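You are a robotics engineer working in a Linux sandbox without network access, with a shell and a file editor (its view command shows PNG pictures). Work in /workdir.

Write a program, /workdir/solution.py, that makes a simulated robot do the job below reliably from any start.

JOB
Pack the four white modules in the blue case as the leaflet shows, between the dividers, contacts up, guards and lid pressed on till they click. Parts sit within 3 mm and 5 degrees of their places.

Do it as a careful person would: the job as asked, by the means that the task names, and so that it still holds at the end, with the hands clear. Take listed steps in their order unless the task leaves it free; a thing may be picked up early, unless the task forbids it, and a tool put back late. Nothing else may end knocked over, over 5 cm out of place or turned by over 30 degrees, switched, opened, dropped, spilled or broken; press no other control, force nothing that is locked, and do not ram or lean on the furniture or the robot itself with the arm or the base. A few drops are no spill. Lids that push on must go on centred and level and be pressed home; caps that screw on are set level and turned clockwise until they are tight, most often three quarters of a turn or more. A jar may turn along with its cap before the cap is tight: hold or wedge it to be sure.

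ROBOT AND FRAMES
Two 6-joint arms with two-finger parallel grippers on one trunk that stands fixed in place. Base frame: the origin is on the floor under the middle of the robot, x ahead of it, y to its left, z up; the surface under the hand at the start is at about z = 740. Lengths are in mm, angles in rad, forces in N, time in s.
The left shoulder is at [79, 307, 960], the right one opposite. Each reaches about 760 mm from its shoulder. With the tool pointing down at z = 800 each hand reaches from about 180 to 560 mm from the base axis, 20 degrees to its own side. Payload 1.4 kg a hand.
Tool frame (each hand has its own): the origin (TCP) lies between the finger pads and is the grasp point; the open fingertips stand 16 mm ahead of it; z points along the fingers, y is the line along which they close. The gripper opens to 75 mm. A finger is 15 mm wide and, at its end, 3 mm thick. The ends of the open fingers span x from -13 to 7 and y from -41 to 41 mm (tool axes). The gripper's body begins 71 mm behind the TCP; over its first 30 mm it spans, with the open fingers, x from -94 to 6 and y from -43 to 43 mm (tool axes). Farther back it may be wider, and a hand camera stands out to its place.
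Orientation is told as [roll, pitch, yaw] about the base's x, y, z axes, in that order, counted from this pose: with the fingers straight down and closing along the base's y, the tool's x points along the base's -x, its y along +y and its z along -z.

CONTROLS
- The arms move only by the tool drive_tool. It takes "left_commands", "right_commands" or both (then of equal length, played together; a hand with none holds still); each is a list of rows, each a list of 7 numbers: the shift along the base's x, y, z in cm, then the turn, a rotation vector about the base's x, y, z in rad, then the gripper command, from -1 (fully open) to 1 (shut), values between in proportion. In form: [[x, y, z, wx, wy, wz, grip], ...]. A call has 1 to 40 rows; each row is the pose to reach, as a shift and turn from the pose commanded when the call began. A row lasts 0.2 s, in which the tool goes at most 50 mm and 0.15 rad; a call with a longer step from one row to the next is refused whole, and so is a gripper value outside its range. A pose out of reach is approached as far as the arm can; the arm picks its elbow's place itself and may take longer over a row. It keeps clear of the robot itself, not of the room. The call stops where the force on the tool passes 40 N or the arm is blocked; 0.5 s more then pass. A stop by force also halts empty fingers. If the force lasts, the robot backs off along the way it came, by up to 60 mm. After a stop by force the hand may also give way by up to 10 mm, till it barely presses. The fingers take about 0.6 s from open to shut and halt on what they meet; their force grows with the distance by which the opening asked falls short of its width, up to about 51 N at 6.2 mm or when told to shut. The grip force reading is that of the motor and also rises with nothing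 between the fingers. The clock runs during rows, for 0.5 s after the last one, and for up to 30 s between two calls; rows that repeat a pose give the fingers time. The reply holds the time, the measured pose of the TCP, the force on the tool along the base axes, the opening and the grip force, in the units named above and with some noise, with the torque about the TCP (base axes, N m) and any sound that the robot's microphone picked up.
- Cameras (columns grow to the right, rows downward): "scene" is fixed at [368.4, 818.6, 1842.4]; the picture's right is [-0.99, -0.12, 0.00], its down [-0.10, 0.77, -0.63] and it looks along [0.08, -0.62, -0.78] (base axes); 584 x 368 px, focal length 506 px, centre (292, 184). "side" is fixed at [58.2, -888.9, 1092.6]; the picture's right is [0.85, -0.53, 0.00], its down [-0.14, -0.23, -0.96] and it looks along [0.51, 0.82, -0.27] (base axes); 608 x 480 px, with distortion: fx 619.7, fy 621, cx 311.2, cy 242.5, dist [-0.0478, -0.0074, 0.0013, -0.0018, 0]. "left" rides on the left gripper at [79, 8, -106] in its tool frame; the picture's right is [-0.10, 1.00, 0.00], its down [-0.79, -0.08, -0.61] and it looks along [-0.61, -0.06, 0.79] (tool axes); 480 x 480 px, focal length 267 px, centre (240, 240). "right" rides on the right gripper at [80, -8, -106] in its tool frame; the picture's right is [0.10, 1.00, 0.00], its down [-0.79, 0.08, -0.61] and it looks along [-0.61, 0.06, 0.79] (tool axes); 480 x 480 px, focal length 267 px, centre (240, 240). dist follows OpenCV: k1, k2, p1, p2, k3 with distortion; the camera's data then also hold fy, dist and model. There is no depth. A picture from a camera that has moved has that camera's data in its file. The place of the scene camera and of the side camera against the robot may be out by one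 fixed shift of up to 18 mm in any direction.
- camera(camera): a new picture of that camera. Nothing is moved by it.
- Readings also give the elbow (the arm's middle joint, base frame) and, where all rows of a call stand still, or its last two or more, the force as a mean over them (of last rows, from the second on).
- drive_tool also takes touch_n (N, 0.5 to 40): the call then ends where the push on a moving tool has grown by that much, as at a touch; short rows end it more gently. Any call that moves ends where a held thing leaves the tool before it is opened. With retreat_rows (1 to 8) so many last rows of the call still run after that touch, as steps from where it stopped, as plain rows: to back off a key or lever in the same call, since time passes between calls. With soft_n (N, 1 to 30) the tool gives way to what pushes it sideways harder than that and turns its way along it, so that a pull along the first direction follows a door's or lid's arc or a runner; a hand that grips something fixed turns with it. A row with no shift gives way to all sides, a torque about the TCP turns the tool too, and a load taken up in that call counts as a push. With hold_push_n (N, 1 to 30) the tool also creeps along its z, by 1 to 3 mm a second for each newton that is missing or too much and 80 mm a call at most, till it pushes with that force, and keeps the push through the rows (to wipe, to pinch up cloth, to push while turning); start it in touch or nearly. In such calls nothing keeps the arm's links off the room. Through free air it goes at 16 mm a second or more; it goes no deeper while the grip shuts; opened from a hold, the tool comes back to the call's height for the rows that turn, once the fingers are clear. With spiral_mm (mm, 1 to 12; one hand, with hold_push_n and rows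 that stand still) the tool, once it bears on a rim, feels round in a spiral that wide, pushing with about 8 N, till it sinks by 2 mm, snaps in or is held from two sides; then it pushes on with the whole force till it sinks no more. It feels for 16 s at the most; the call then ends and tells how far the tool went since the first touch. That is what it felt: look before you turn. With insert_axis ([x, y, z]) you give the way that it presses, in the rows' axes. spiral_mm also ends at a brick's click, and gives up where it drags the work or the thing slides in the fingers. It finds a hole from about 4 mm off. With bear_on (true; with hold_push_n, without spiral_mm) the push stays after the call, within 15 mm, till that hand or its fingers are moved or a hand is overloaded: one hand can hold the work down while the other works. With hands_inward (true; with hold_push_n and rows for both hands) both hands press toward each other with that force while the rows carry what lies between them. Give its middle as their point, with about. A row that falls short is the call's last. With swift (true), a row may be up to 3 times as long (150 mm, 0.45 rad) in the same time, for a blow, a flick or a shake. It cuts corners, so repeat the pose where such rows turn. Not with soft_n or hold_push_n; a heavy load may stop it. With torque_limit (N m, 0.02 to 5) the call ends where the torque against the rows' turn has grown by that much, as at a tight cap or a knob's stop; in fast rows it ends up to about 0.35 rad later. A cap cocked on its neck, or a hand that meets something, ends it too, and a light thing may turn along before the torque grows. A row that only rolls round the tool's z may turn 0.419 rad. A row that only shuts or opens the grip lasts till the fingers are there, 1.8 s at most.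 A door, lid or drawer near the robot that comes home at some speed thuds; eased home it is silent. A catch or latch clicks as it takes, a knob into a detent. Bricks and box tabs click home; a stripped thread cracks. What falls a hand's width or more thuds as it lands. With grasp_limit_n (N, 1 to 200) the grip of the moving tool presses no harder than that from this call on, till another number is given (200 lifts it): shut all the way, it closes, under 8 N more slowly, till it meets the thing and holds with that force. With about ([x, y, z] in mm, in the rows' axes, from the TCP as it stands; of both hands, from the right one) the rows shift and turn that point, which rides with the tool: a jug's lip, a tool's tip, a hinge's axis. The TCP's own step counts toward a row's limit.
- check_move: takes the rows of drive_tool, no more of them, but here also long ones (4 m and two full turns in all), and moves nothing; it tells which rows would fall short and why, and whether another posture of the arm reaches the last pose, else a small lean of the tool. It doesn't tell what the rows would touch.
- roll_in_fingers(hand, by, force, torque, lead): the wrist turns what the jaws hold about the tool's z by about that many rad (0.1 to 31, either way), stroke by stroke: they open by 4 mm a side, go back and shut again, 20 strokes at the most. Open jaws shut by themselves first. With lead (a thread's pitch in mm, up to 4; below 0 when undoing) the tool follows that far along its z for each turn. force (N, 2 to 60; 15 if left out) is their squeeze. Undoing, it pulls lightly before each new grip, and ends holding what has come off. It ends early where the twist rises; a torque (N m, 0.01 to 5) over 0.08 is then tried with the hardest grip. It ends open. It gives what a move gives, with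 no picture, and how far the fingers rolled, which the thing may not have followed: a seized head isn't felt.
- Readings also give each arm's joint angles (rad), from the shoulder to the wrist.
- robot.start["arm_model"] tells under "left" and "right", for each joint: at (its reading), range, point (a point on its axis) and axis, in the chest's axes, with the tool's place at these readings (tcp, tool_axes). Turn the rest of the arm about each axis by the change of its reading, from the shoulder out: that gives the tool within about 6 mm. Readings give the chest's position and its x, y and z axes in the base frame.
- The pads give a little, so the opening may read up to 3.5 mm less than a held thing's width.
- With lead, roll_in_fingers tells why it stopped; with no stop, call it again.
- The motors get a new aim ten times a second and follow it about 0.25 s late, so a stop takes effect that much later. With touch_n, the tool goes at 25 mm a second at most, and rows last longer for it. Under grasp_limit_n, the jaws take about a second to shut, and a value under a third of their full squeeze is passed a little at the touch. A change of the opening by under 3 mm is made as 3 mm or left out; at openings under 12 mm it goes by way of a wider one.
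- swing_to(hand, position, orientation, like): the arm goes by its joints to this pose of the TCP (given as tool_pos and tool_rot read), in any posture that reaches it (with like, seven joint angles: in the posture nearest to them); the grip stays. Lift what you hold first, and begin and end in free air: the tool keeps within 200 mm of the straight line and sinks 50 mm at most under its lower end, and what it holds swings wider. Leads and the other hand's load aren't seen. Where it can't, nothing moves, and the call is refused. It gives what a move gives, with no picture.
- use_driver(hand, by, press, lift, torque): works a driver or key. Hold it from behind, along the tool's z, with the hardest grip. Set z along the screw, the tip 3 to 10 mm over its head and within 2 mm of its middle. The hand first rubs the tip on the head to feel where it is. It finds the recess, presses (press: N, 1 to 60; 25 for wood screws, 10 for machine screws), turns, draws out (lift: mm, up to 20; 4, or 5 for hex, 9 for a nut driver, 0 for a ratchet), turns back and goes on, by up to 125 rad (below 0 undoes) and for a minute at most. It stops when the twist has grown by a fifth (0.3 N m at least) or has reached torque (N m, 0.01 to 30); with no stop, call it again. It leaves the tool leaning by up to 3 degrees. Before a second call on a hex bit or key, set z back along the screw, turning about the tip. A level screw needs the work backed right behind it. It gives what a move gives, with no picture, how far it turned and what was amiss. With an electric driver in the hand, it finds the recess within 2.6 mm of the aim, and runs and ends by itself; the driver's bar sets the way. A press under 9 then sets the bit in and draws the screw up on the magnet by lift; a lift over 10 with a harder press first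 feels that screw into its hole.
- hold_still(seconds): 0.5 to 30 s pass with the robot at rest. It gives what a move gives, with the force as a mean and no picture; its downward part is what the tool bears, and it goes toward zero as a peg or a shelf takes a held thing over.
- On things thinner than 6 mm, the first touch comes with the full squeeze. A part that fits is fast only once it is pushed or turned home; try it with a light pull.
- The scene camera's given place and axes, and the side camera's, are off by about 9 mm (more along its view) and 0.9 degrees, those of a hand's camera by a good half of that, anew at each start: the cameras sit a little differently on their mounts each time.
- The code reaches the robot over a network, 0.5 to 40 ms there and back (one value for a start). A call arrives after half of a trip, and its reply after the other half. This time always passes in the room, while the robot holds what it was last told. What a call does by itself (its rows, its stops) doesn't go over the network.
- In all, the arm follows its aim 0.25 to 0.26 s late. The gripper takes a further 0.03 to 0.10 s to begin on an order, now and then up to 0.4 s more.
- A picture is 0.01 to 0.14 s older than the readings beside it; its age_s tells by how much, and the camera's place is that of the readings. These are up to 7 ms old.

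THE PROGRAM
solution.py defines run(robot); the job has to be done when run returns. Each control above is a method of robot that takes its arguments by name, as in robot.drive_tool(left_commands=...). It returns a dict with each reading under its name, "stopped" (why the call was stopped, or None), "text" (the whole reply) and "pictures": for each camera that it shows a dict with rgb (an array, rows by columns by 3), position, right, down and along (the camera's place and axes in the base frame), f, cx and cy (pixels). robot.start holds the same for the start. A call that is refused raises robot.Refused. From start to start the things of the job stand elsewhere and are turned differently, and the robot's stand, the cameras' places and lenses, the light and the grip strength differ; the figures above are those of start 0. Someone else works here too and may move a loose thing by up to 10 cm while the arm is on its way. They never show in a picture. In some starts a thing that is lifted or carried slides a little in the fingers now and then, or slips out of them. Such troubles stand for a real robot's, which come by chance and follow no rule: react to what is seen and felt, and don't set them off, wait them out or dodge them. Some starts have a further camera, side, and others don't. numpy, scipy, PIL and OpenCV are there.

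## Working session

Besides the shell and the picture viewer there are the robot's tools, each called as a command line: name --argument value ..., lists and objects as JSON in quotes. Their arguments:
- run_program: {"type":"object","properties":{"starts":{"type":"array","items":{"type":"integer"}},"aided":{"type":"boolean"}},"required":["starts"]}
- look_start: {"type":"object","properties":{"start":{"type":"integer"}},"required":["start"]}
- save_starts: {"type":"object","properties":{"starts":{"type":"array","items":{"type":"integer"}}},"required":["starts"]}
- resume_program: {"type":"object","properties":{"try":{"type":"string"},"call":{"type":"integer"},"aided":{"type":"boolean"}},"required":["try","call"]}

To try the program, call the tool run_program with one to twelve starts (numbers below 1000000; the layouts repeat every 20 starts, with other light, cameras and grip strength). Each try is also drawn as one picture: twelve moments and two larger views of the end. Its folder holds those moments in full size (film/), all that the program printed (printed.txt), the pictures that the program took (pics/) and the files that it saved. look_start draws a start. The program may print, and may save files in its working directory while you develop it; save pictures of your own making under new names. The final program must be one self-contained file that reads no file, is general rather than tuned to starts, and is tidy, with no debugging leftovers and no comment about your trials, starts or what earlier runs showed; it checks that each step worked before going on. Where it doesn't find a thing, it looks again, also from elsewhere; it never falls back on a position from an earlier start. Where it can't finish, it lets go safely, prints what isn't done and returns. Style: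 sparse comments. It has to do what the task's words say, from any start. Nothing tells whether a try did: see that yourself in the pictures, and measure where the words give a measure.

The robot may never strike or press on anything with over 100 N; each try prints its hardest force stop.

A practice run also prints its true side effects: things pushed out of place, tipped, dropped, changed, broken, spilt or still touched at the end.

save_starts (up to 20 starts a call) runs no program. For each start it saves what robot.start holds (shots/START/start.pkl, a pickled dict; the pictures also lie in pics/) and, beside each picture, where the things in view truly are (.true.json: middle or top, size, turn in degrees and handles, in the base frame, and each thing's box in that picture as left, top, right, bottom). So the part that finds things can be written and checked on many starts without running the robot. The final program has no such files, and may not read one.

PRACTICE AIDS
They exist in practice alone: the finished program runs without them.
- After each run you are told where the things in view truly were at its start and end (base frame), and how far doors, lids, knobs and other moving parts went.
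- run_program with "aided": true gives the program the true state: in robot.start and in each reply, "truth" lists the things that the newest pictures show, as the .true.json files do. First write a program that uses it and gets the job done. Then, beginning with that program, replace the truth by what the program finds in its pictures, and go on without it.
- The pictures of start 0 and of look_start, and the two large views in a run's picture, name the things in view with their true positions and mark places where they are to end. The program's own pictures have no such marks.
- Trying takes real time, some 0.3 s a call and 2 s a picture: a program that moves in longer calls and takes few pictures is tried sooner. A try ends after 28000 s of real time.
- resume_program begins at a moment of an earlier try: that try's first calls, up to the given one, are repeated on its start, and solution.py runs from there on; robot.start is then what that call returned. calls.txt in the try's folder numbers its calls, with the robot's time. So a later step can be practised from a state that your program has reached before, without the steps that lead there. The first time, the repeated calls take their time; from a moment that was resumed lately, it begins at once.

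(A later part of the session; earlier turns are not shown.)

```bash
cd /workdir; cat src/b_shapes.py src/g_world.py src/h_plans.py
```

```text
GREEN, BLUE, RED, YELLOW, WHITE, GREY, BLACK, BROWN, HAND = range(9)


def box(x, y, z):
    """Corners of a box; a single number stands for a span about zero."""
    spans = [(-s, s) if np.isscalar(s) else s for s in (x, y, z)]
    return np.array(list(itertools.product(*spans)), float)


def both(solids, axis):
    flip = np.where(np.arange(3) == axis, -1, 1)
    return solids + [(corners * flip, colour) for corners, colour in solids]


class Shape:
    """Convex solids of one colour each, with points spread along their edges."""

    def __init__(self, name, solids, spacing=2.5):
        faces, points, tangents = [], [], []
        for corners, _ in solids:
            planes = ConvexHull(corners).equations
            planes = planes[np.unique(planes.round(4) + 0.0, axis=0, return_index=True)[1]]
            faces.append(planes)
            on = np.abs(corners @ planes[:, :3].T + planes[:, 3]) < 1e-3
            for i, j in itertools.combinations(range(len(corners)), 2):
                edge = corners[j] - corners[i]
                length = norm(edge)
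                if (on[i] & on[j]).sum() > 1 and length > 2.9:
                    count = max(1, int((length - 1.5) / spacing))
                    places = 0.5 + (np.arange(count) - (count - 1) / 2) * spacing / length
                    points.extend(corners[i] + places[:, None] * edge)
                    tangents.extend([edge / length] * count)
        most = max(map(len, faces))
        self.name, self.solids = name, solids
        self.planes = np.array([np.vstack([f] + [f[:1]] * (most - len(f))) for f in faces], np.float32)
        self.colours = np.array([colour for _, colour in solids])
        self.corners = np.vstack([corners for corners, _ in solids])
        depth = np.einsum('spk,nk->nsp', self.planes[..., :3], points) + self.planes[..., 3]
        exposed = (depth.max(2) > -0.1).all(1)
        self.points, self.tangents = np.array(points)[exposed], np.array(tangents)[exposed]
        low, high = self.corners.min(0), self.corners.max(0)
        self.centre, self.half, self.height = (low + high) / 2, (high - low) / 2, high[2]
        self.box = box(*zip(low, high))
        self.radius = norm(self.corners - self.centre, axis=1).max()

    def cast(self, origin, rays):
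        """Depth, colour and surface normal where rays from one origin first meet the shape."""
        depth, colour, normal = np.full(len(rays), np.inf), np.zeros(len(rays), int), np.zeros((len(rays), 3))
        near = np.flatnonzero(norm(np.cross(rays, self.centre - origin), axis=1) < self.radius * norm(rays, axis=1))
        if not len(near):
            return depth, colour, normal
        slope = np.einsum('spk,nk->pns', self.planes[..., :3], rays[near].astype(np.float32)) + 1e-9
        t = -(self.planes[..., :3] @ origin + self.planes[..., 3]).T[:, None].astype(np.float32) / slope
        entries = np.where(slope < 0, t, -np.inf)
        enter, leave = entries.max(0), np.where(slope > 0, t, np.inf).min(0)
        enter[(enter >= leave) | (enter < 0)] = np.inf
        solid, rows = enter.argmin(1), np.arange(len(near))
        depth[near], colour[near] = enter[rows, solid], self.colours[solid]
        normal[near] = self.planes[solid, entries[:, rows, solid].argmax(0), :3]
        return depth, colour, normal

    def distance(self, points):
        """How far points lie outside the shape's box; below zero inside."""
        beyond = np.abs(points - self.centre) - self.half
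        return norm(np.maximum(beyond, 0), axis=-1) + np.minimum(beyond.max(-1), 0)


# Each shape stands on z = 0 with its long side along x.
CASE = Shape('case', [(box(106, 53.4, (0, 3)), BLUE)] + both([
    (box(106, (50.4, 53.4), (0, 46.8)), BLUE), (box(110, (52, 57.5), (34.6, 36)), BLUE),
    (box(50, (52, 53.5), (8.6, 25.4)), YELLOW)], 1) + both([
        (box((103, 106), 53.4, (0, 46.8)), BLUE), (box((105, 110), 57.5, (34.6, 36)), BLUE),
        *((box((97.5, 104), y, (0, 46.8)), BLUE) for y in (12.4, (16.4, 51), (-51, -16.4)))], 0))
LONG = Shape('long divider', [(box(2.3, 1.55, (0, 22)), GREY)] + both([(box((2.1, 102), 1.55, (0, 44.6)), GREY)], 0))
CROSS = Shape('cross divider', [(box(49.6, 1.55, (22.2, 44.6)), YELLOW), (box(12.5, 1.55, (0, 22.4)), YELLOW)]
              + both([(box((16.55, 49.6), 1.55, (0, 22.4)), YELLOW)], 0))
MODULE = Shape('module', [(np.vstack([box(47, 14.85, (0, 63.9)), box(45.65, 16.2, (1.35, 62.55))]), WHITE)] + [
    (box((x - 2.35, x + 2.35), 7.4, (63, 64.1)), BROWN) for x in np.arange(-2, 3) * 10.1])
GUARD = Shape('guard', [(box(28, 19.2, (11.2, 12.9)), RED)] + both([(box(28, (16.2, 19.2), (0, 11.5)), RED)], 1))
LID = Shape('lid', [(box(109.5, 57, (0, 40.4)), BLUE),
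                    (np.vstack([box(34.4, 7.7, (57.6, 64.1)), box(34.4, 4.8, (54.7, 67))]), BLACK)] + both([
                        (box((26, 35.4), 7.4, (39, 56)), BLACK), (box((45.7, 100.5), 23.1, (39, 40.5)), WHITE)], 0))
RACK = Shape('rack', [(box(60, 70, (0, 5.2)), GREY)] + [
    (box(39.3, (y + low, y + low + 5.85), (4, 19.8)), BLACK) for y in (-45, 0, 45) for low in (-7.9, 2.05)])
RACK_SLOTS = [(CROSS, pose((0, -45, 8))), (LONG, pose((0, 0, 8))), (LONG, pose((0, 45, 8)))]
FINGERTIP = 16.0


@functools.cache
def hand_shape(opening):
    """The gripper in its tool frame; each finger section is (z, far edge, inner face, outer face)."""
    sections = [(FINGERTIP, -6, 0, 2), (-11, -28, 0, 8), (-45, -56, 2, 22), (-71, -94, 4, 30)]
    rings = [box((far, 6.5), (opening / 2 + inner, opening / 2 + outer), (z, z))[::2]
             for z, far, inner, outer in sections]
    finger = [(np.vstack(rings[k:k + 2]), HAND) for k in range(3)]
    body = [(box((-94, 6), max(54, opening / 2 + 30), (-105, -61)), HAND), (box((-88, -12), 32, (-200, -105)), HAND),
            (box((82, 112), 24, (-140, -110)), HAND)]
    return Shape('hand', both(finger, 1) + body, spacing=5)
Hint = collections.namedtuple('Hint', 'pose information pull')


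class World:
    """The things of the job and what the hand cameras tell about them."""

    def __init__(self, robot):
        self.robot, self.filter = robot, Filter()
        self.hands = self.left, self.right = [Hand(robot, side, self.filter) for side in ('left', 'right')]
        self.left.other, self.right.other = self.right, self.left
        shapes = [CASE, LID, RACK, CROSS, LONG, LONG] + [MODULE] * 4 + [GUARD] * 4
        self.things = [Thing(self.filter, shape) for shape in shapes]
        self.case, self.lid, self.rack = self.things[:3]
        self.front, self.ends = None, [0, 0]
        for divider, (_, local) in zip(self.things[3:6], RACK_SLOTS):
            divider.put(self.rack, local, np.array([2, 0.3, 0.3, 0.02, 0.003, 0.005]))

    def known(self, but=()):
        return [thing for thing in self.things if thing.root.known and thing not in but]

    def family(self, root):
        return [thing for thing in self.things if thing.root is root]

    def snap(self, hand):
        for each in self.hands:
            each.age()
        view = View(self.robot.camera(camera=hand.side)['pictures'][hand.side], hand.camera.pose)
        view.hand = hand
        return view

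    def scene(self, view, but=()):
        """Shapes in the camera's frame."""
        view.camera = view.hand.camera.pose
        items = [(hand_shape(round(hand.width)), hand.pose) for hand in self.hands]
        items += [(thing.shape, thing.pose) for thing in self.known(but)]
        return [(shape, inv(view.camera) @ t) for shape, t in items]

    def fit(self, view, things, widen):
        guesses, slopes, floors = zip(*(self.filter.relate(view.hand.camera, thing) for thing in things))
        doubt, slopes = 2 * self.filter.doubt, np.vstack(slopes)
        for thing in things:
            doubt[thing.slots, thing.slots] += (thing.stray * (widen if thing.root is thing else 1)) ** 2
        items = [(thing.shape, guess) for thing, guess in zip(things, guesses)]
        return fit_together(view, items, slopes @ doubt @ slopes.T + block_diag(*floors), self.scene(view, things))

    def measure(self, view, roots, least=0.6):
        """Fits these things and all that they hold. For each: True if it is there, False if not, None if hidden."""
        things, best = [thing for root in roots for thing in self.family(root)], -1
        for widen in (1, 4):
            trial = self.fit(view, things, widen)
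            if share(trial) > best:
                fits, best, stretch = dict(zip(things, trial)), share(trial), widen
            groups = {root: [fits[thing] for thing in self.family(root)] for root in roots}
            if all(share(group) > 0.75 or sum(fit.expected for fit in group) < 20 for group in groups.values()):
                break
        verdicts, camera = {}, view.hand.camera
        for thing, fit in fits.items():
            group = groups[thing.root]
            judged = group if thing.root is thing else [fit]
            enough = sum(each.expected for each in judged) >= 20
            verdicts[thing] = bool(min(share(group), share(judged)) >= least) if enough else None
        good = [thing for thing, fit in fits.items() if verdicts[thing] and share([fit]) > 0.5]
        for root in {thing.root for thing in good if self.filter.surprise(camera, thing, fits[thing]) > 22}:
            root.loosen(2 * stretch * root.stray)
        for thing in sorted(good, key=lambda thing: -fits[thing].hits):
            if self.filter.surprise(camera, thing, fits[thing]) < 40:
                self.filter.update(camera, thing, fits[thing])
                thing.sightings += 1
        return verdicts

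    def find_fingers(self, hand, views):
        fit = TipFit(views, inv(hand.camera.local), hand.width)
        if fit.found:
            self.filter.update(hand.camera, hand, fit)
        return fit.found

    def find_front(self, view):
        """The bench's near edge, where its green ends."""
        grid = np.stack(np.meshgrid(np.arange(120, 450, 3.0), np.arange(-200, 200, 10.0), TABLE), -1)[:, :, 0]
        pixels = view.project(apply(inv(view.hand.camera.pose), grid))
        seen = view.inside(pixels)
        green = ((view.likeness(view.sample(pixels), GREEN) > 0.4) & seen).sum(0) > 0.4 * seen.sum(0)
        edges = np.flatnonzero(green[1:] & ~green[:-1] & (seen.sum(0)[:-1] > 12))
        if len(edges):
            self.front = grid[0, edges[0] + 1, 0]

    def find_ends(self, view):
        """How far the bench's green is seen to reach to either side."""
        grid = np.stack(np.meshgrid(np.arange(250, 560, 5.0), np.arange(-800, 800, 5.0), TABLE), -1)[:, :, 0]
        pixels = view.project(apply(inv(view.camera), grid))
        green = (view.likeness(view.sample(pixels), GREEN) > 0.4) & view.inside(pixels)
        _, labels, stats, _ = cv2.connectedComponentsWithStats(green.astype(np.uint8))
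        if green.sum() > 500:
            rows = grid[(labels == 1 + stats[1:, 4].argmax()).sum(1) > 20, 0, 1]
            self.ends = [rows.min(initial=self.ends[0]), rows.max(initial=self.ends[1])]

    def study(self, view, shapes=(CASE, RACK, LID, GUARD, MODULE)):
        """Checks the things that lie on the bench, and looks for those whose place is not known."""
        loose = [thing for thing in self.things if thing.shape in shapes and thing.parent is None]
        if any(thing.known for thing in loose):
            verdicts = self.measure(view, [thing for thing in loose if thing.known])
            for thing in loose:
                thing.known = thing.known and (verdicts[thing] is not False or thing is self.rack)
        for shape in shapes:
            missing = [thing for thing in loose if thing.shape is shape and not thing.known]
            if not missing:
                continue
            whole = Shape(shape.name, [(apply(inv(missing[0].pose) @ part.pose, corners), colour)
                                       for part in self.family(missing[0]) for corners, colour in part.shape.solids])
            for t in Finder(view, whole, [np.eye(4)], self.scene(view)).guesses():
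                thing = min(missing, key=lambda thing: norm(thing.pose[:3, 3] - t[:3, 3]))
                if self.adopt(view, thing, t):
                    missing.remove(thing)
                if not missing:
                    break

    def adopt(self, view, thing, t):
        """Takes a thing to lie at this pose if its edges bear that out."""
        camera, before = view.hand.camera, thing.local
        if thing is not self.rack and abs(wrap(yaw_of(t) - yaw_of(before))) > np.pi / 2:
            t = t @ HALF_TURN
        thing.put(None, t, LYING)
        self.filter.update(camera, thing, Hint(inv(camera.pose) @ t, np.diag([0.04, 0.04, 0, 0, 0, 400]), np.zeros(6)))
        thing.sightings = 0
        if not self.measure(view, [thing], least=0.77)[thing]:
            thing.local, thing.known = before, False
        return thing.known
HALF_TURN = flat_pose(0, 0, np.pi, 0)
HALVES = np.eye(4), HALF_TURN
TIP = np.array([0, 0, FINGERTIP])
Plan = collections.namedtuple('Plan', 'hand thing grasp grip goal')
# Leans and tilts of the fingers in degrees, the most upright first.
LEANING = [(lean, 0) for lean in (0, 8, -8, 16, -16, 24, -24, 32)]
TILTING = sorted(((lean, tilt) for lean, _ in LEANING for tilt in (0, 4, -4, 8, -8, 11, -11, 14, -14, 17, -17)),
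                 key=lambda slant: slant[0] ** 2 + 8 * slant[1] ** 2)
# Entries are the heights over its seat at which a part has to find its way in.
Hold = collections.namedtuple('Hold', 'width depth force slants entries')
HOLDS = {LONG: Hold(3.1, 11, 60, TILTING, (43,)), CROSS: Hold(3.1, 11, 60, TILTING, (44, 23)),
         MODULE: Hold(32.4, 14, 30, LEANING, (45,)), GUARD: Hold(38.4, 9.5, 28, LEANING, (11.5,)),
         LID: Hold(15.4, 19, 60, LEANING[:5], (34, 11)), CASE: Hold(3.0, 8, 40, (), ())}


def grip_pose(tip, yaw, lean, tilt=0.0):
    """Tool pose with the fingertips' lowest corner at the height of tip, leaning about the closing line."""
    axes = turn((0, 0, yaw)) @ turn((tilt, 0, 0)) @ turn((0, -lean, 0)) @ DOWN
    return pose(np.add(tip, (0, 0, 5 * abs(np.sin(lean)))), axes) @ pose(-TIP)


def clearance(points, tools, things):
    """Least distance of points that ride with the tool from these things."""
    cloud = np.vstack([apply(tool, points) for tool in tools])
    return min([thing.shape.distance(apply(inv(thing.pose), cloud)).min() for thing in things] + [99.0])


def approach(hand, tool, straight):
    """Tool poses over this one, if the arm can come straight down that far with some room in its joints."""
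    ends = [hand.solve(above(tool, height), 0.04) for height in (0, straight)]
    if any(q is None for q in ends):
        return None
    return [hand.tool(q) for q in hand.upward(ends[0], 60)[::2]]


def plan_carry(world, things, goals, slants):
    """The most upright grip by which one of these things can be taken to one of the goals."""
    shape = things[0].shape
    hold = HOLDS[shape]
    fingers, tip = hand_shape(round(hold.width + 22)).points, (0, 0, shape.height - hold.depth)
    for least in (8, 2):
        for (lean, tilt), yaw, thing, hand in itertools.product(np.radians(slants), (0, np.pi), things, world.hands):
            grasp, grip = grip_pose(tip, yaw, lean, tilt), grip_pose(tip, yaw, lean)
            tools, others = approach(hand, thing.pose @ grasp, 14), world.known([thing])
            if tools is None or clearance(fingers, tools, others) < least:
                continue
            for goal in goals:
                inside = thing.shape.distance(goal[:3, 3] - world.case.pose[:3, 3]) < 70
                tools = approach(hand, goal @ grip, max(hold.entries) + 14)
                if tools and clearance(fingers, tools, [t for t in others if not inside or t.parent is None
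                                                        and t is not world.case]) > least:
                    return Plan(hand, thing, grasp, grip, goal)
    return None


def footprint(thing):
    x, y = thing.shape.half[:2]
    corners = np.array([(x, y, 0), (-x, y, 0), (-x, -y, 0), (x, -y, 0), (x, y, 0)])
    return apply(thing.pose, np.vstack([np.linspace(a, b, int(norm(b - a) / 12) + 2)
                                        for a, b in itertools.pairwise(corners)]))[:, :2]


def passing(shape, places, points):
    """Least distance of points from a shape's footprint at each place (x, y, yaw)."""
    offset = (points @ (1, 1j) - (places[..., :2] @ (1, 1j))[..., None]) * np.exp(-1j * places[..., 2:])
    return np.maximum(np.abs(offset.real) - shape.half[0], np.abs(offset.imag) - shape.half[1]).min(-1)


def plan_slide(world, thing, goals, grips, opening):
    """A way along the bench to one of the goals (x, y, yaw, cost), a grip for it, and what has to make room."""
    shape, start = thing.shape, np.r_[thing.pose[:2, 3], yaw_of(thing.pose)]
    goals = np.array(goals, float)
    goals[:, 2] = start[2] + wrap(goals[:, 2] - start[2], np.pi)
    bends = np.array(list(itertools.product((0, -45, 45, -80), (0, -45, 45, -110, 110), (0, -0.5, 0.5))))
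    routes, costs = [], []
    for goal, bend in itertools.product(goals, bends):
        via = (start + goal[:3]) / 2 + bend * (1, 1, goal[2] - start[2])
        routes.append(np.vstack([np.linspace(start, via, 8), np.linspace(via, goal[:3], 8)[1:]]))
        costs.append(goal[3] + 0.002 * norm(bend[:2]) + 0.05 * abs(bend[2]))
    routes, costs = np.array(routes), np.array(costs)
    depth = np.abs(np.cos(routes[..., 2])) * shape.half[0] + np.abs(np.sin(routes[..., 2])) * shape.half[1]
    far = routes[..., 0] + depth
    costs[(far.max(1) > far[:, 0] + 5) | ((routes[..., 0] - depth).min(1) < world.front - 20)] = np.inf
    others, blocks = [other for other in world.known([thing]) if other.parent in (None, world.rack)], []
    for other in others:
        distance, small = passing(shape, routes, footprint(other)), other.shape in (GUARD, MODULE)
        blocks.append((distance.min(1) < min(18, distance[0, 0] - 3)) | (distance[:, -1] < (45 if small else 12)))
        costs[blocks[-1]] += 1 if small else np.inf
    fingers = hand_shape(opening).points
    for k in np.argsort(costs)[:min(40, np.isfinite(costs).sum())]:
        blockers = [other for other, block in zip(others, blocks) if block[k]]
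        for grip, hand in itertools.product(grips, world.hands[::-1]):
            tools = [flat_pose(*place) @ grip for place in routes[k]]
            if all(approach(hand, tool, 14) for tool in (tools[0], tools[-1], *tools[2:-1:3])):
                tools += approach(hand, tools[0], 14)
                if clearance(fingers, tools, [other for other in others if other not in blockers]) > 8:
                    return Plan(hand, thing, grip, grip, routes[k]), blockers
    raise Mishap(f'there is no way to bring the {shape.name} within reach')


def free_spots(world, thing, route=None):
    """Poses on the bench with room round them, near the arm on the thing's side."""
    side = 1 if thing.pose[1, 3] > world.case.pose[1, 3] else -1
    spots = np.array(list(itertools.product(np.arange(world.front + 50, 500, 20), side * np.arange(150, 700, 20))))
    spots = spots[(spots[:, 1] > world.ends[0] + 75) & (spots[:, 1] < world.ends[1] - 75)]
    places = np.c_[spots, np.arctan2(spots[:, 1] - 300 * side, spots[:, 0] - 60)]
    room = np.min([passing(thing.shape, places, footprint(other)) for other in world.known([thing])], axis=0)
    if route is not None:
        room = np.minimum(room, [passing(CASE, route, spot[None]).min() - thing.shape.half[0] for spot in spots])
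    cost = np.maximum(65 - room, 0) + 0.02 * norm(spots - (360, 260 * side), axis=1)
    return [flat_pose(*places[k]) @ half for k in np.argsort(cost)[:12] if room[k] > 25 for half in HALVES]


def plan_watch(hand, target, balls):
    """Joint angles from which this hand's camera sees the target from the side, clear of the other arm."""
    heading = np.arctan2(*(target - hand.linkage.base)[1::-1])
    options = itertools.product((270, 310, 350, 400), np.arange(-1.0, 1.01, 0.2), (0.45, 0.6, 0.75), (0, 0.5, -0.5, 1, -1))
    for distance, bearing, height, roll in sorted(
            options, key=lambda o: o[0] / 60 + abs(o[1]) + 2 * abs(o[2] - 0.6) + 0.4 * abs(o[3])):
        way = turn((0, 0, heading + bearing)) @ turn((0, height, 0))[:, 0]
        axes = turn(way * roll) @ tool_pose(0, heading + bearing, 1.3 - height)[:3, :3]
        q = hand.solve(pose(target - distance * way, axes) @ pose(-hand.camera.local[:3, 3]), 0.1)
        if q is None or hand.lowest(q) < SAFE:
            continue
        own = hand.balls(q)
        if gap(own[15:], np.r_[hand.linkage.base[:2], 990, 70][None]) < 10:
            continue
        if gap(own, balls) > 15 and (own[:, 0] - own[:, 3])[np.abs(own[:, 1]) < 230].min(initial=999) > 110:
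            return q
    return None


def plan_press(world, top):
    """A hand and a tool pose with the shut fingertips on this point, nearly upright."""
    hands = sorted(world.hands, key=lambda hand: norm(top - hand.linkage.base))
    for lean, hand in itertools.product((0, 0.12, 0.25, 0.4), hands):
        tool = grip_pose(top, np.arctan2(*(top - hand.linkage.base)[1::-1]), lean)
        if approach(hand, tool, 14):
            return hand, tool
    raise Mishap('no hand reaches the place to press')
```

```bash
cd /workdir; cat src/c_vision.py src/e_filter.py
```

```text
# Mean and spread of each colour as log(R/G), log(B/G) and log brightness against the bench.
PALETTE = np.array([
    [-0.66, -0.30, -0.1, 0.22, 0.13, 0.6], [-0.75, 0.62, -0.5, 0.35, 0.22, 0.7], [1.55, 0.0, -0.2, 0.5, 0.25, 0.6],
    [0.12, -1.3, 0.3, 0.15, 0.5, 0.5], [-0.02, -0.04, 0.6, 0.12, 0.12, 0.4], [-0.03, 0.0, 0.1, 0.13, 0.13, 0.45],
    [0.0, 0.0, -0.9, 0.15, 0.15, 0.5], [0.22, -0.65, -0.2, 0.17, 0.35, 0.6], [0.0, 0.0, -0.7, 0.15, 0.15, 0.5]])


def chroma(rgb):
    log = np.log(np.maximum(rgb, 0) + 8.0)
    return np.stack([log[..., 0] - log[..., 1], log[..., 2] - log[..., 1], np.log(np.maximum(rgb.mean(-1), 0) + 8.0)], -1)


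class View:
    """One picture, with its lens and its colour balance, taken from the given pose."""

    def __init__(self, picture, camera):
        self.rgb, self.camera = picture['rgb'].astype(np.float32), camera
        self.f, self.middle = picture['f'], np.array([picture['cx'], picture['cy']]) - 0.5
        c = chroma(self.rgb[::4, ::4]).reshape(-1, 3)
        bench = c[(c[:, 0] < -0.3) & (c[:, 1] < -0.1) & (c[:, 1] > -0.7)]
        self.cast = np.array([0, 0, 4.6])
        if len(bench) > 50:
            self.cast = np.r_[np.median(bench[:, :2], 0) - PALETTE[GREEN, :2], np.percentile(bench[:, 2], 70)]

    def project(self, points):
        return self.middle + self.f * points[..., :2] / np.maximum(points[..., 2:], 1.0)

    def rays(self, pixels):
        return np.concatenate([(pixels - self.middle) / self.f, np.ones_like(pixels[..., :1])], -1)

    def ground(self, pixels, z=TABLE):
        rays = self.rays(pixels) @ self.camera[:3, :3].T
        return self.camera[:3, 3] + rays * (z - self.camera[2, 3]) / np.minimum(rays[..., 2:], -0.05)

    def sample(self, pixels):
        p = pixels.astype(np.float32)
        return cv2.remap(self.rgb, p[..., 0], p[..., 1], cv2.INTER_CUBIC, borderMode=cv2.BORDER_REPLICATE)

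    def inside(self, pixels, margin=4):
        return ((pixels > margin) & (pixels < np.array(self.rgb.shape[1::-1]) - 1 - margin)).all(-1)

    def likeness(self, rgb, colour):
        spec = PALETTE[colour]
        z = (chroma(rgb) - self.cast - spec[..., :3]) / spec[..., 3:]
        return 1 / (1 + ((z * z).sum(-1) / 6) ** 3)

    def cover(self, scene):
        """Pixels that the shapes of a scene take up."""
        mask = np.zeros(self.rgb.shape[:2], np.uint8)
        for shape, t in scene:
            for corners, _ in shape.solids:
                points = apply(t, corners)
                if points[:, 2].min() > 5:
                    cv2.fillConvexPoly(mask, cv2.convexHull(self.project(points).round().astype(np.int32)), 1)
        return cv2.dilate(mask, np.ones((5, 5), np.uint8)) > 0


def trace(scene, rays):
    """Nearest surface along camera rays; scene holds (shape, pose in the camera's frame)."""
    depth, colour, normal = np.full(len(rays), np.inf), np.full(len(rays), GREEN), np.zeros((len(rays), 3))
    for shape, t in scene:
        d, c, n = shape.cast(-t[:3, :3].T @ t[:3, 3], rays @ t[:3, :3])
        hit = d < depth
        depth[hit], colour[hit], normal[hit] = d[hit], c[hit], n[hit] @ t[:3, :3].T
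    return depth, colour, normal


class Edges:
    """The edge points of one shape that a view should show, and what lies on either side of them."""

    def __init__(self, view, shape, t, others):
        points, tangents = apply(t, shape.points), shape.tangents @ t[:3, :3].T
        pixels = view.project(points)
        along = view.project(points + tangents) - pixels
        stretch = norm(along, axis=1) + 1e-9
        keep = np.flatnonzero(view.inside(pixels) & (points[:, 2] > 20) & (stretch > 0.2 * view.f / points[:, 2]))
        scene = [(shape, t), *others]
        keep = keep[trace(scene, view.rays(pixels[keep]))[0] > points[keep, 2] - 0.3]
        along = along[keep] / stretch[keep, None]
        across = along[:, ::-1] * (1, -1)
        _, colours, normals = trace(scene, view.rays(np.vstack([pixels[keep] + s * across for s in (-2.5, -0.3, 0.3, 2.5)])))
        (far_a, a, b, far_b), (fn_a, n_a, n_b, fn_b) = colours.reshape(4, -1), normals.reshape(4, -1, 3)
        up = view.camera[2, :3]
        shade = (n_b - n_a) @ up
        crease = (a == b) & (np.abs(shade) > 0.6) & (np.abs((fn_a - n_a) @ up) < 0.1) & (np.abs((fn_b - n_b) @ up) < 0.1)
        good = ((a != b) | crease) & (a == far_a) & (b == far_b)
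        good &= ~np.isin(a, (HAND, BROWN)) & ~np.isin(b, (HAND, BROWN))
        good &= np.isin(np.arange(len(keep)), np.unique(pixels[keep] // 1.5, axis=0, return_index=True)[1])
        self.view, self.points = view, shape.points[keep[good]]
        self.along, self.across, self.sides = along[good], across[good], (a[good], b[good])
        self.shade = np.where(crease, np.sign(shade), 0)[good]

    def measure(self, t, reach):
        """Finds each edge within reach pixels of where the pose puts it, and tells which are not in deep shade."""
        view = self.view
        pixels = view.project(apply(t, self.points))
        if not len(pixels):
            return pixels, np.zeros(0), np.zeros(0, bool)
        steps = np.arange(-reach - 3, reach + 3.1, 0.5)
        line = pixels[:, None] + steps[:, None] * self.across[:, None]
        rgb = sum(view.sample(line + s * self.along[:, None]) for s in (-1, 0, 1)) / 3
        before, after = (rgb[:, 1:-11] + rgb[:, 2:-10]) / 2, (rgb[:, 10:-2] + rgb[:, 11:-1]) / 2
        slope = norm(rgb[:, 2:] - rgb[:, :-2], axis=2)
        left, peak, right = slope[:, 4:-6], slope[:, 5:-5], slope[:, 6:-4]
        step = after - before
        score = view.likeness(before, self.sides[0][:, None]) * view.likeness(after, self.sides[1][:, None])
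        score *= np.clip(norm(step, axis=2) / np.where(self.shade, 25, 40)[:, None] - 0.3, 0, 1)
        score *= (peak >= left) & (peak > right) & (step.sum(2) * self.shade[:, None] >= 0)
        place = steps[6:-6] + 0.25 * (right - left) / np.maximum(2 * peak - left - right, 1e-6)
        best = (score * np.sqrt(peak) * np.exp(-0.5 * (steps[6:-6] / reach) ** 2)).argmax(1)
        rows = np.arange(len(best))
        weight = score[rows, best] * np.where(self.shade, 0.4, 1.0)
        lit = np.log(rgb.mean(2).max(1) + 8) > view.cast[2] - 0.45
        return pixels + np.clip(place[rows, best], -99, 99)[:, None] * self.across, weight * (weight > 0.08), lit

    def residuals(self, t, found):
        """Offsets from the found edges, and their slopes for a twist in the shape's frame."""
        points = apply(t, self.points)
        offset = ((self.view.project(points) - found) * self.across).sum(1)
        z = np.maximum(points[:, 2:], 1.0)
        g = np.c_[self.across, -(self.across * points[:, :2] / z).sum(1)] * self.view.f / z @ t[:3, :3]
        return offset, np.c_[g, np.cross(self.points, g)]


class Fit:
    """Pose of a shape in the camera's frame, and what its edges tell about that pose."""

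    def __init__(self, shape, guess):
        self.shape, self.pose = shape, guess

    def search(self, view, others, reach):
        self.edges = Edges(view, self.shape, self.pose, others)
        self.found, self.weight, self.lit = self.edges.measure(self.pose, reach)

    def weigh(self, scale):
        offset, slopes = self.edges.residuals(self.pose, self.found)
        w = self.weight / (1 + (offset / scale) ** 2) ** 2 / max(scale, 0.8) ** 2
        self.information, self.pull = slopes.T * w @ slopes, -slopes.T @ (w * offset)
        hit, outline = (self.weight > 0) & (np.abs(offset) < 1.0), self.edges.shade == 0
        self.hits, self.expected = (hit & outline).sum(), ((hit | self.lit) & outline).sum()


def share(fits):
    return sum(fit.hits for fit in fits) / max(sum(fit.expected for fit in fits), 1)


def fit_together(view, items, doubt, others):
    """Fits (shape, guess) pairs from coarse to fine; doubt is their joint covariance (mm, rad; each shape's axes)."""
    fits, prior, reaches = [Fit(*item) for item in items], np.linalg.inv(doubt), []
    for fit, variance in zip(fits, np.diag(doubt).reshape(-1, 6)):
        spread = np.sqrt(variance[:3].max() + variance[3:].max() * fit.shape.radius ** 2 / 2)
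        reaches.append(np.clip(2 * spread * view.f / max(apply(fit.pose, fit.shape.centre)[2], 80), 4, 28))
    stages = np.geomspace(reaches, 2, int(np.log2(max(reaches))) + 1).round()
    for stage in [*stages, stages[-1]]:
        for fit, reach in zip(fits, stage):
            fit.search(view, others + [(other.shape, other.pose) for other in fits if other is not fit], reach)
        for scales in np.geomspace(stage, stage / 4, 5):
            for fit, scale in zip(fits, scales):
                fit.weigh(scale)
            moved = np.concatenate([untwist(inv(guess) @ fit.pose) for fit, (_, guess) in zip(fits, items)])
            steps = np.linalg.solve(block_diag(*(fit.information for fit in fits)) + prior,
                                    np.concatenate([fit.pull for fit in fits]) - prior @ moved)
            for fit, step in zip(fits, steps.reshape(-1, 6)):
                fit.pose = fit.pose @ twist(step)
    for fit in fits:
        fit.weigh(0.5)
    return fits


class Finder:
    """Finds a shape by its colours among the pixels that nothing known accounts for."""

    def __init__(self, view, shape, rests, known):
        self.view, self.shape, self.rests = view, shape, rests
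        self.main, self.period = (YELLOW, 2 * np.pi) if shape.name == RACK.name else (shape.colours[0], np.pi)
        self.maps = {c: (view.likeness(view.rgb, c) - 0.5) * ~view.cover(known) for c in {*shape.colours, GREEN}}
        spots = view.ground(np.moveaxis(np.indices(view.rgb.shape[:2])[::-1], 0, -1).astype(float), TABLE + 25)
        self.open = (self.maps[self.main] > 0.1) & (np.abs(spots[..., :2] - (480, -170)) < (340, 680)).all(-1)

    def match(self, t, window):
        """Slides the shape, as it would look at this pose, over a window (left, top, right, bottom)."""
        view, local = self.view, inv(self.view.camera) @ t
        outline = view.project(apply(local, self.shape.box))
        step = int(np.clip(np.ptp(outline, axis=0).max() // 55, 1, 12))
        low, high = (np.floor(f(outline, axis=0) / step).astype(int) + pad for f, pad in ((np.min, -4), (np.max, 5)))
        if (high - low).max() > 150:
            return -1.0, t
        grid = np.stack(np.meshgrid(*map(np.arange, low, high)), -1) * float(step)
        colour = trace([(self.shape, local)], view.rays(grid.reshape(-1, 2)))[1].reshape(grid.shape[:2])
        body = colour != GREEN
        band = (cv2.dilate(body.astype(np.uint8), np.ones((7, 7), np.uint8)) > 0) & ~body
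        middle = view.project(apply(local, self.shape.centre))
        first, last = (np.round((np.array(w) - middle) / step).astype(int) for w in (window[:2], window[2:]))
        area = np.stack(np.meshgrid(*map(np.arange, low + first, high + last)), -1).astype(np.float32) * step
        parts = [(c, colour == c, np.sqrt((colour == c).sum() / body.sum())) for c in np.unique(colour[body])]
        parts = [(c, part, weight / sum(p[2] for p in parts)) for c, part, weight in parts]
        score = sum(weight * cv2.matchTemplate(cv2.remap(self.maps[c].astype(np.float32), area, None, cv2.INTER_NEAREST),
                                               (part / part.sum()).astype(np.float32), cv2.TM_CCORR)
                    for c, part, weight in parts + [(self.main, band, -0.5), (GREEN, band, 0.3)])
        _, best, _, place = cv2.minMaxLoc(score)
        centre = apply(t, self.shape.centre)
        return best, pose(view.ground(middle + (first + place) * step, centre[2]) - centre) @ t

    def around(self, t, pixels):
        middle = self.view.project(apply(inv(self.view.camera) @ t, self.shape.centre))
        return *(middle - pixels), *(middle + pixels)

    def guesses(self):
        """Yields likely poses, the largest patches of colour first."""
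        view, period = self.view, self.period
        for _ in range(8):
            patches = cv2.morphologyEx(self.open.astype(np.uint8), cv2.MORPH_OPEN, np.ones((3, 3), np.uint8))
            count, labels, stats, middles = cv2.connectedComponentsWithStats(patches)
            if count < 2 or stats[1:, 4].max() < 80:
                return
            k = 1 + stats[1:, 4].argmax()
            window = *(stats[k, :2] - 12), *(stats[k, :2] + stats[k, 2:4] + 12)
            matches = []
            for rest in self.rests:
                x, y, _ = view.ground(middles[k], TABLE + apply(rest, self.shape.centre)[2])
                matches += [self.match(flat_pose(x, y, yaw) @ rest, window) for yaw in np.arange(0, period, np.pi / 14)]
            matches = sorted(matches, key=lambda m: -m[0])[:3]
            for turns in ((-0.15, 0, 0.15), (-0.06, 0, 0.06)):
                trials = [pose(t[:3, 3], turn((0, 0, yaw)) @ t[:3, :3]) for _, t in matches for yaw in turns]
                matches = [max((self.match(t, self.around(t, 12)) for t in trials), key=lambda m: m[0])]
            score, t = matches[0]
            taken = view.cover([(self.shape, inv(view.camera) @ t)])
            self.open &= ~taken if score > 0.42 and (taken & (labels == k)).sum() > 50 else labels != k
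            if score > 0.42:
                yield t
                for colour_map in self.maps.values():
                    colour_map[taken] = 0


class TipFit:
    """Pose of the tool in its camera's frame, from the open fingertips as all the views show them."""

    def __init__(self, views, guess, opening):
        view, self.pose, self.found = views[0], guess, False
        tips, found = np.array([(6.3, way * (opening / 2 + 1.2), FINGERTIP) for way in (-1, 1)]), []
        for tip in tips:
            plane = tip + np.stack(np.meshgrid(0, np.arange(-22, 22, 0.25), np.arange(-36, 25, 0.25)), -1)[:, 0]
            pixels = view.project(apply(guess, plane))
            patches = [v.sample(pixels) for v in views]
            dark = np.all([v.likeness(rgb, HAND) > 0.3 for v, rgb in zip(views, patches)], axis=0)
            if not dark[:, 0].any():
                return
            for rgb in patches:
                dark &= rgb.mean(2) < 1.45 * np.percentile(rgb.mean(2)[:, :20][dark[:, :20]], 75) + 10
            labels = cv2.connectedComponents(dark.astype(np.uint8))[1]
            across, along = np.nonzero(labels == 1 + np.bincount(labels[:, 0], minlength=2)[1:].argmax())
            found.append(pixels[round(across[along > along.max() - 8].mean()), along.max()])
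        prior, step = np.diag(np.repeat([10, 0.01], 3) ** -2.0), np.zeros(6)
        for _ in range(5):
            self.pose = self.pose @ twist(step)
            pixels = [view.project(apply(self.pose @ twist(v), tips)).ravel() for v in np.eye(7, 6) * 1e-3]
            slopes, miss = (np.array(pixels[:6]) - pixels[6]).T / 1e-3, np.ravel(found) - pixels[6]
            self.information, self.pull = slopes.T @ slopes, slopes.T @ miss
            step = np.linalg.solve(self.information + prior, self.pull - prior @ untwist(inv(guess) @ self.pose))
        self.found = norm(miss) < 3 and norm(self.pose[:3, 3] - guess[:3, 3]) < 18
STATES = 150
LYING = np.array([40, 40, 0.3, 0.002, 0.002, 0.5])
SHIFTED = np.array([3, 3, 0.1, 0.001, 0.001, 0.03])
SLID = np.array([1.5, 0.5, 1.5, 0.008, 0.03, 0.008])
SEATED = np.array([0.8, 0.5, 1.0, 0.012, 0.012, 0.01])


class Filter:
    """Kalman filter over the errors of the arms, of their cameras and of all that they see."""

    def __init__(self):
        self.doubt, self.members, self.used = np.zeros((STATES, STATES)), [], 0

    def enrol(self, member, count):
        self.members.append(member)
        self.used += count
        return np.arange(self.used - count, self.used)

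    def loosen(self, slots, spread, keep=1.0):
        self.doubt[slots] *= keep
        self.doubt[:, slots] *= keep
        self.doubt[slots, slots] += np.square(spread)

    def relate(self, camera, thing):
        """Pose of a thing in the camera's frame, its slopes and the least error of a fit."""
        (eye, eye_slopes), (t, slopes) = camera.locate(), thing.locate()
        seen = inv(eye) @ t
        return seen, adjoint(inv(t)) @ (slopes - eye_slopes), self.floor(seen, thing)

    @staticmethod
    def floor(seen, thing):
        """What a fit gets wrong however many edges it has: mostly its depth and its tilt against the line of sight."""
        if not isinstance(thing, Thing):
            return np.zeros((6, 6))
        sight = inv(seen)[:3, 3] - thing.shape.centre
        distance, size = norm(sight), thing.shape.radius
        along = np.outer(sight, sight) / distance ** 2
        blur = 0.1 + distance / 1500
        floor = np.zeros((6, 6))
        floor[:3, :3] = blur ** 2 * (np.eye(3) + (2 * distance / size) ** 2 * along)
        floor[3:, 3:] = (blur / size) ** 2 * (np.eye(3) + 8 * (np.eye(3) - along))
        shift = adjoint(pose(thing.shape.centre))
        return shift @ floor @ shift.T

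    def weigh(self, camera, thing, fit):
        expected, slopes, floor = self.relate(camera, thing)
        doubt = slopes @ self.doubt @ slopes.T + floor
        evidence = fit.information @ untwist(inv(expected) @ fit.pose) + fit.pull
        return slopes, doubt, evidence, np.linalg.inv(np.eye(6) + fit.information @ doubt)

    def surprise(self, camera, thing, fit):
        _, doubt, evidence, damping = self.weigh(camera, thing, fit)
        return damping @ evidence @ doubt @ damping @ evidence

    def update(self, camera, thing, fit):
        slopes, _, evidence, damping = self.weigh(camera, thing, fit)
        gain = self.doubt @ slopes.T @ damping
        self.doubt -= gain @ fit.information @ slopes @ self.doubt
        self.doubt = (self.doubt + self.doubt.T) / 2
        change = gain @ evidence
        for member in self.members:
            member.correct(change[member.slots])


class Thing:
    """Something with a pose on the bench, on another thing or in a hand."""

    def __init__(self, filter_, shape):
        self.filter, self.shape, self.slots = filter_, shape, filter_.enrol(self, 6)
        self.parent, self.local, self.known, self.sightings = None, np.eye(4), False, 0

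    def put(self, parent, local, spread):
        self.parent, self.local, self.known = parent, local, True
        self.filter.loosen(self.slots, spread, keep=0)

    def loosen(self, spread):
        self.filter.loosen(self.slots, spread)

    def correct(self, change):
        self.local = self.local @ twist(change)

    def locate(self):
        t, slopes = self.parent.locate() if self.parent else (np.eye(4), np.zeros((6, STATES)))
        t = t @ self.local
        slopes[:, self.slots] = adjoint(t)
        return t, slopes

    @property
    def pose(self):
        return self.parent.pose @ self.local if self.parent else self.local

    @property
    def root(self):
        """The thing on the bench or in a hand that this one moves with."""
        return self.parent.root if isinstance(self.parent, Thing) else self

    @property
    def stray(self):
        """How far it may have moved unseen."""
        return SHIFTED if self.parent is None else SLID if self.root is self else 0.3 * SEATED


class Arm(Drive):
    """A drive whose true pose is learnt from its camera: joint offsets, sag and a share that comes and goes."""

    def __init__(self, robot, side, filter_):
        super().__init__(robot, side)
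        self.filter, self.slots, self.errors = filter_, filter_.enrol(self, 18), np.zeros((3, 6))
        filter_.loosen(self.slots, np.r_[np.full(6, 0.04), 0, np.full(4, 0.003), 0, np.full(6, 0.002)])
        self.seen_at = self.q
        picture = robot.start['pictures'][side]
        axes = Rotation.from_matrix(np.array([picture[way] for way in ('right', 'down', 'along')]).T).as_matrix()
        self.camera = Thing(filter_, None)
        self.camera.put(self, inv(self.pose) @ pose(picture['position'], axes), np.repeat([4.5, 0.008], 3))

    def correct(self, change):
        self.errors += change.reshape(3, 6)

    def bias(self, q):
        return self.errors[0] + self.errors[1] * (self.linkage.load(q) - USUAL_LOAD) + self.errors[2] + self.slack

    def tool(self, q):
        return self.linkage.chain(q + self.bias(q))[0]

    @property
    def pose(self):
        return self.tool(self.q)

    def locate(self):
        t, points, axes = self.linkage.chain(self.q + self.bias(self.q))
        slopes, joints = np.zeros((6, STATES)), np.vstack([np.cross(points, axes).T, axes.T])
        slopes[:, self.slots] = np.hstack([joints, joints * (self.linkage.load(self.q) - USUAL_LOAD), joints])
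        return t, slopes

    def age(self):
        """The passing share of the errors fades as the arm moves."""
        keep = np.exp(-np.abs(self.q - self.seen_at).sum() / 0.8)
        self.errors[2] *= keep
        self.filter.loosen(self.slots[12:], np.full(6, 0.002 * np.sqrt(1 - keep ** 2)), keep)
        self.seen_at = self.q

    def solve(self, tool, margin=0.0):
        q = self.linkage.solve(tool, margin=-0.2)
        if q is None:
            return None
        q = q - self.bias(q)
        return q if self.linkage.allows(q, margin) else None
```

```bash
cd /workdir; cat dev/rec.py dev/old.py dev/s.sh dev/n.sh dev/sh.py dev/jl.py dev/tx.py dev/build.py dev/ed.py; ls runs | tail -30
```

```text
import pickle,time,traceback
LOG=[];SNAPS=[];NOTES=open('notes.txt','w');FITS=[]
def fmt(a):
    if isinstance(a,np.ndarray): return np.array2string(a,precision=2,suppress_small=True,max_line_width=250).replace('\n','')
    if isinstance(a,float): return '%.2f'%a
    if isinstance(a,(list,tuple)): return '['+' '.join(map(fmt,a))+']'
    if isinstance(a,Thing): return a.shape.name
    return str(a)
def note(*a):
    print(len(LOG),*map(fmt,a),file=NOTES,flush=True)
class Rec:
    def __init__(s,r): s.r=r;s.Refused=r.Refused;s.start=r.start;s.n=0;s.f=open('log.pkl','wb');pickle.dump(r.start,s.f)
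    def __getattr__(s,name):
        def call(**k):
            rep=getattr(s.r,name)(**k);e=dict(rep)
            if 'pictures' in e: e['pictures']={c:{**p,'rgb':cv2.imencode('.png',p['rgb'])[1]} for c,p in e['pictures'].items()}
            LOG.append(name);pickle.dump((name,k,e),s.f);s.f.flush()
            t=rep.get('text','')
            if rep.get('stopped'): note('STOPPED',rep['stopped'])
            for l in t.split('\n'):
                if any(w in l.lower() for w in('sound','heard','click','thud','slip','out of reach')): note('TEXT',l[:200])
            return rep
        return call
_fit=World.fit
def fit(s,view,*a):
    F=_fit(s,view,*a);FITS.append((view.call,view,F));del FITS[:-60];return F
World.fit=fit
_snap=World.snap
def snap(s,h):
    v=_snap(s,h);v.call=len(LOG);T=s.things;ref=lambda p:None if p is None else T.index(p) if p in T else p.side
    if SNAPS: pickle.dump((v.call,h.side,dict(doubt=s.filter.doubt[:s.filter.used,:s.filter.used].astype('f8'),front=s.front,things=[(ref(t.parent),t.local,t.known,t.sightings) for t in T],
        hands=[{**{k:getattr(h,k) for k in('q','errors','slack','width','seen_at')},'cam':h.camera.local,'held':ref(h.held)} for h in s.hands])),SNAPS[0]);SNAPS[0].flush()
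    return v
World.snap=snap
_measure=World.measure
def measure(s,view,roots,**k):
    V=_measure(s,view,roots,**k);F=max([f[2] for f in FITS[-2:] if f[1] is view and len(f[2])==len(V)],key=share)
    bad=['%s%d/%d'%(t.shape.name[:2],f.hits,f.expected) for (t,v),f in zip(V.items(),F) if v is False and t.root is t]
    if bad: note('  miss',view.call,view.hand.side[0],*bad,k.get('least',''))
    return V
World.measure=measure
_run=run
def run(robot):
    t=time.time();SNAPS.append(open('states.pkl','wb'))
    try: _run(Rec(robot))
    except Exception: note(traceback.format_exc()[-900:]);print(traceback.format_exc()[-200:])
    note('real',time.time()-t,'cpu',time.process_time())
# snapshots of a run's own code at each picture; world_at() rebuilds them with the present code
import copy
def own(run):
    src=open(f'/workdir/runs/{run}/solution.py').read();ns={};os.chdir('/workdir/view')
    exec(compile(src[:src.index('_run=run')].replace("del FITS[:-60]","del FITS[:-400]"),run,'exec'),ns);return ns
def load(run):
    f=open(f'/workdir/runs/{run}/log.pkl','rb');st=pickle.load(f);L=[]
    try:
        while 1: L.append(pickle.load(f))
    except Exception: pass
    return st,L
class End(BaseException): pass
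class Play:
    Refused=KeyError
    def __init__(s,run,LOG,upto=10**9): s.start,s.L=load(run);s.upto=min(upto,len(s.L));s.LOG=LOG
    def __getattr__(s,name):
        def call(**k):
            if len(s.LOG)>=s.upto: raise End
            n,k0,e=s.L[len(s.LOG)]
            if n!=name or ('camera' in k and k!=k0) or set(k)!=set(k0): print('DIVERGED at',len(s.LOG),n,name);raise End
            s.LOG.append(name);e=dict(e)
            if 'pictures' in e: e['pictures']={c:{**p,'rgb':cv2.imdecode(p['rgb'],1)} for c,p in e['pictures'].items()}
            return e
        return call
def state_of(J):
    T=J.things;ref=lambda p:None if p is None else T.index(p) if p in T else p.side
    return copy.deepcopy(dict(doubt=J.filter.doubt,front=J.front,things=[(ref(t.parent),t.local,t.known,t.sightings) for t in T],
        hands=[{**{k:getattr(h,k) for k in('q','errors','slack','width','seen_at')},'cam':h.camera.local,'held':ref(h.held)} for h in J.hands]))
def snaps(run):
    p=f'/workdir/runs/{run}/snaps.pkl'
    if os.path.exists(p.replace('snaps','states')):
        f=open(p.replace('snaps','states'),'rb');S={}
        try:
            while 1: c,side,s=pickle.load(f);d=np.zeros((STATES,STATES));n=len(s['doubt']);d[:n,:n]=s['doubt'];s['doubt']=d;S[c]=(side,s)
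        except EOFError: return S
    if not os.path.exists(p):
        ns=own(run);S={};old=ns['World'].snap
        def snap(s,h):
            v=old(s,h);S[len(ns['LOG'])]=(h.side,state_of(s));return v
        ns['World'].snap=snap
        try: ns['Job'](Play(run,ns['LOG'])).work()
        except (End,Exception) as e: pass
        pickle.dump(S,open(p,'wb'))
    return pickle.load(open(p,'rb'))
_C={}
def world_at(run,call):
    if run not in _C: _C[run]=(*load(run),snaps(run))
    st,L,S=_C[run];call=max(c for c in S if c<=call);side,s=S[call];s=copy.deepcopy(s)
    class R: start=st
    J=Job(R);H={h.side:h for h in J.hands};ref=lambda r:None if r is None else H[r] if r in H else J.things[r]
    J.filter.doubt=s['doubt'];J.front=s['front']
    for t,(p,l,k,n) in zip(J.things,s['things']): t.parent,t.local,t.known,t.sightings=ref(p),l,k,n
    for h,d in zip(J.hands,s['hands']):
        h.camera.local=d.pop('cam');h.held=ref(d.pop('held'));h.__dict__.update(d)
    p=L[call-1][2]['pictures'][side];view=View({**p,'rgb':cv2.imdecode(p['rgb'],1)},H[side].camera.pose);view.hand=H[side];view.call=call
    return J,view
# s.sh RUNPREFIX : troubles only
for d in /workdir/runs/$1_*; do r=$(basename $d); echo "== $r $(grep -c . $d/calls.txt) calls, $(grep -c 'heard: snap' $d/notes.txt) snaps, in F/T $(grep -c ' in False' $d/notes.txt)/$(grep -c ' in True' $d/notes.txt)"; bash /workdir/dev/n.sh $r | grep -E "MISHAP|STOPPED|TEXT|DROPPED|seated (False|None)|width" | grep -v "heard: snap" | cut -c1-${2:-120} | awk '{k=$0; sub(/^[0-9]+ /,"",k); if(k!=p) print; p=k}' | head -${3:-12}; done
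# n.sh RUN from to : notes
awk -v a=${2:-0} -v b=${3:-99999} '$1+0>=a && $1+0<=b && $1+0>0' /workdir/runs/$1/notes.txt | grep -v '~~' | sed 's/  */ /g;s/\[ /[/g;s/\(\.[0-9]\)[0-9]/\1/g' | cut -c1-130
# sh.py RUN call [call..] [-s scale] [-c x0 y0 x1 y1] [-n]: fits of the run's own code (or -n: present code) at these pictures
exec(open('/workdir/dev/lib.py').read());exec(open('/workdir/dev/old.py').read())
a=sys.argv[2:];sc=1.1;crop=None
if '-s' in a: i=a.index('-s');sc=float(a[i+1]);del a[i:i+2]
if '-c' in a: i=a.index('-c');crop=list(map(int,a[i+1:i+5]));del a[i:i+5]
ims=[]
for c in a:
    run=sys.argv[1]
    if ':' in c: run,c=c.split(':')
    J,v=world_at(run,int(c));J.case.known=J.case.sightings>0;F=[];_f=J.fit
    J.fit=lambda *x:(F.append(_f(*x)),F[-1])[1]
    roots=[t for t in J.known() if t.root is t and norm(t.pose[:3,3]-v.camera[:3,3])<420]
    if roots: J.measure(v,roots)
    best=max(F,key=share) if F else []
    print(v.call,v.hand.side,label(best));ims.append(picture(v,best,str(v.call),sc,crop))
mont(ims,'/workdir/view/a.png',1,min(len(ims),3 if sc<=1.2 or crop else 2),False)
# jl.py RUN a b : joint log from the raw record (no replay)
exec(open('/workdir/dev/lib.py').read());exec(open('/workdir/dev/old.py').read())
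st,L=load(sys.argv[1]);a,b=int(sys.argv[2]),int(sys.argv[3])
class R: start=st
F=Filter();H={s:Arm(R,s,F) for s in('left','right')};f=lambda v:' '.join('%4.0f'%x for x in v)
for c,(n,k,e) in enumerate(L[:b],1):
    if n=='camera': continue
    else:
        h=H[k.get('hand') or list(k)[0].split('_')[0]];q=h.q;t=h.pose;w=str(len(list(k.values())[0]))
        for x in H.values(): x.read(e)
    if c>=a: print(c,h.side[0],w.ljust(3),'dq',f((h.q-q)*1e3),'| d',h.pose[:3,3]-t[:3,3],*(['F',np.array(e[h.side+'_force']).round(),h.width] if n!='camera' else []))
print('q',h.q.round(2))
# tx.py RUN call.. : texts and args
exec(open('/workdir/dev/lib.py').read());exec(open('/workdir/dev/replay.py').read())
st,L=load(sys.argv[1])
for c in map(int,sys.argv[2:]):
    n,k,e=L[c-1]
    print(c,n,{a:(len(v),np.round(v[-1],2).tolist()) if 'commands' in a else v for a,v in k.items()})
    print('   ',' | '.join(l for l in e['text'].split('\n') if not any(w in l for w in('chest','elbow','moment','finger_force')))[:900])
import sys,glob
parts=[open(f).read().strip('\n') for f in sorted(glob.glob('/workdir/src/*.py')) if len(sys.argv)<3 or f.split('/')[-1][0] in sys.argv[2]]
if len(sys.argv)>1 and sys.argv[1]!='-': parts+=[open(f'/workdir/dev/{n}').read() for n in sys.argv[1].split(',')]
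open('/workdir/solution.py','w').write('\n\n\n'.join(parts).rstrip('\n')+'\n')
def sub(f,a,b):
    f='/workdir/src/'+f if '/' not in f else f
    s=open(f).read();assert s.count(a)==1,(f,a,s.count(a));open(f,'w').write(s.replace(a,b))
def between(f,a,b,new):
    f='/workdir/src/'+f if '/' not in f else f
    s=open(f).read();i=s.index(a);j=s.index(b,i) if b else len(s);open(f,'w').write(s[:i]+new+s[j:])
013_start13
013_start15
013_start16
013_start4
013_start6
013_start9
014_start0
014_start10
015_start0
015_start10
016_start0
016_start10
017_start0
017_start10
018_start20
018_start25
018_start31
018_start34
019_start40
019_start43
019_start45
019_start46
019_start47
019_start49
019_start51
019_start52
019_start53
019_start55
019_start57
019_start58
```

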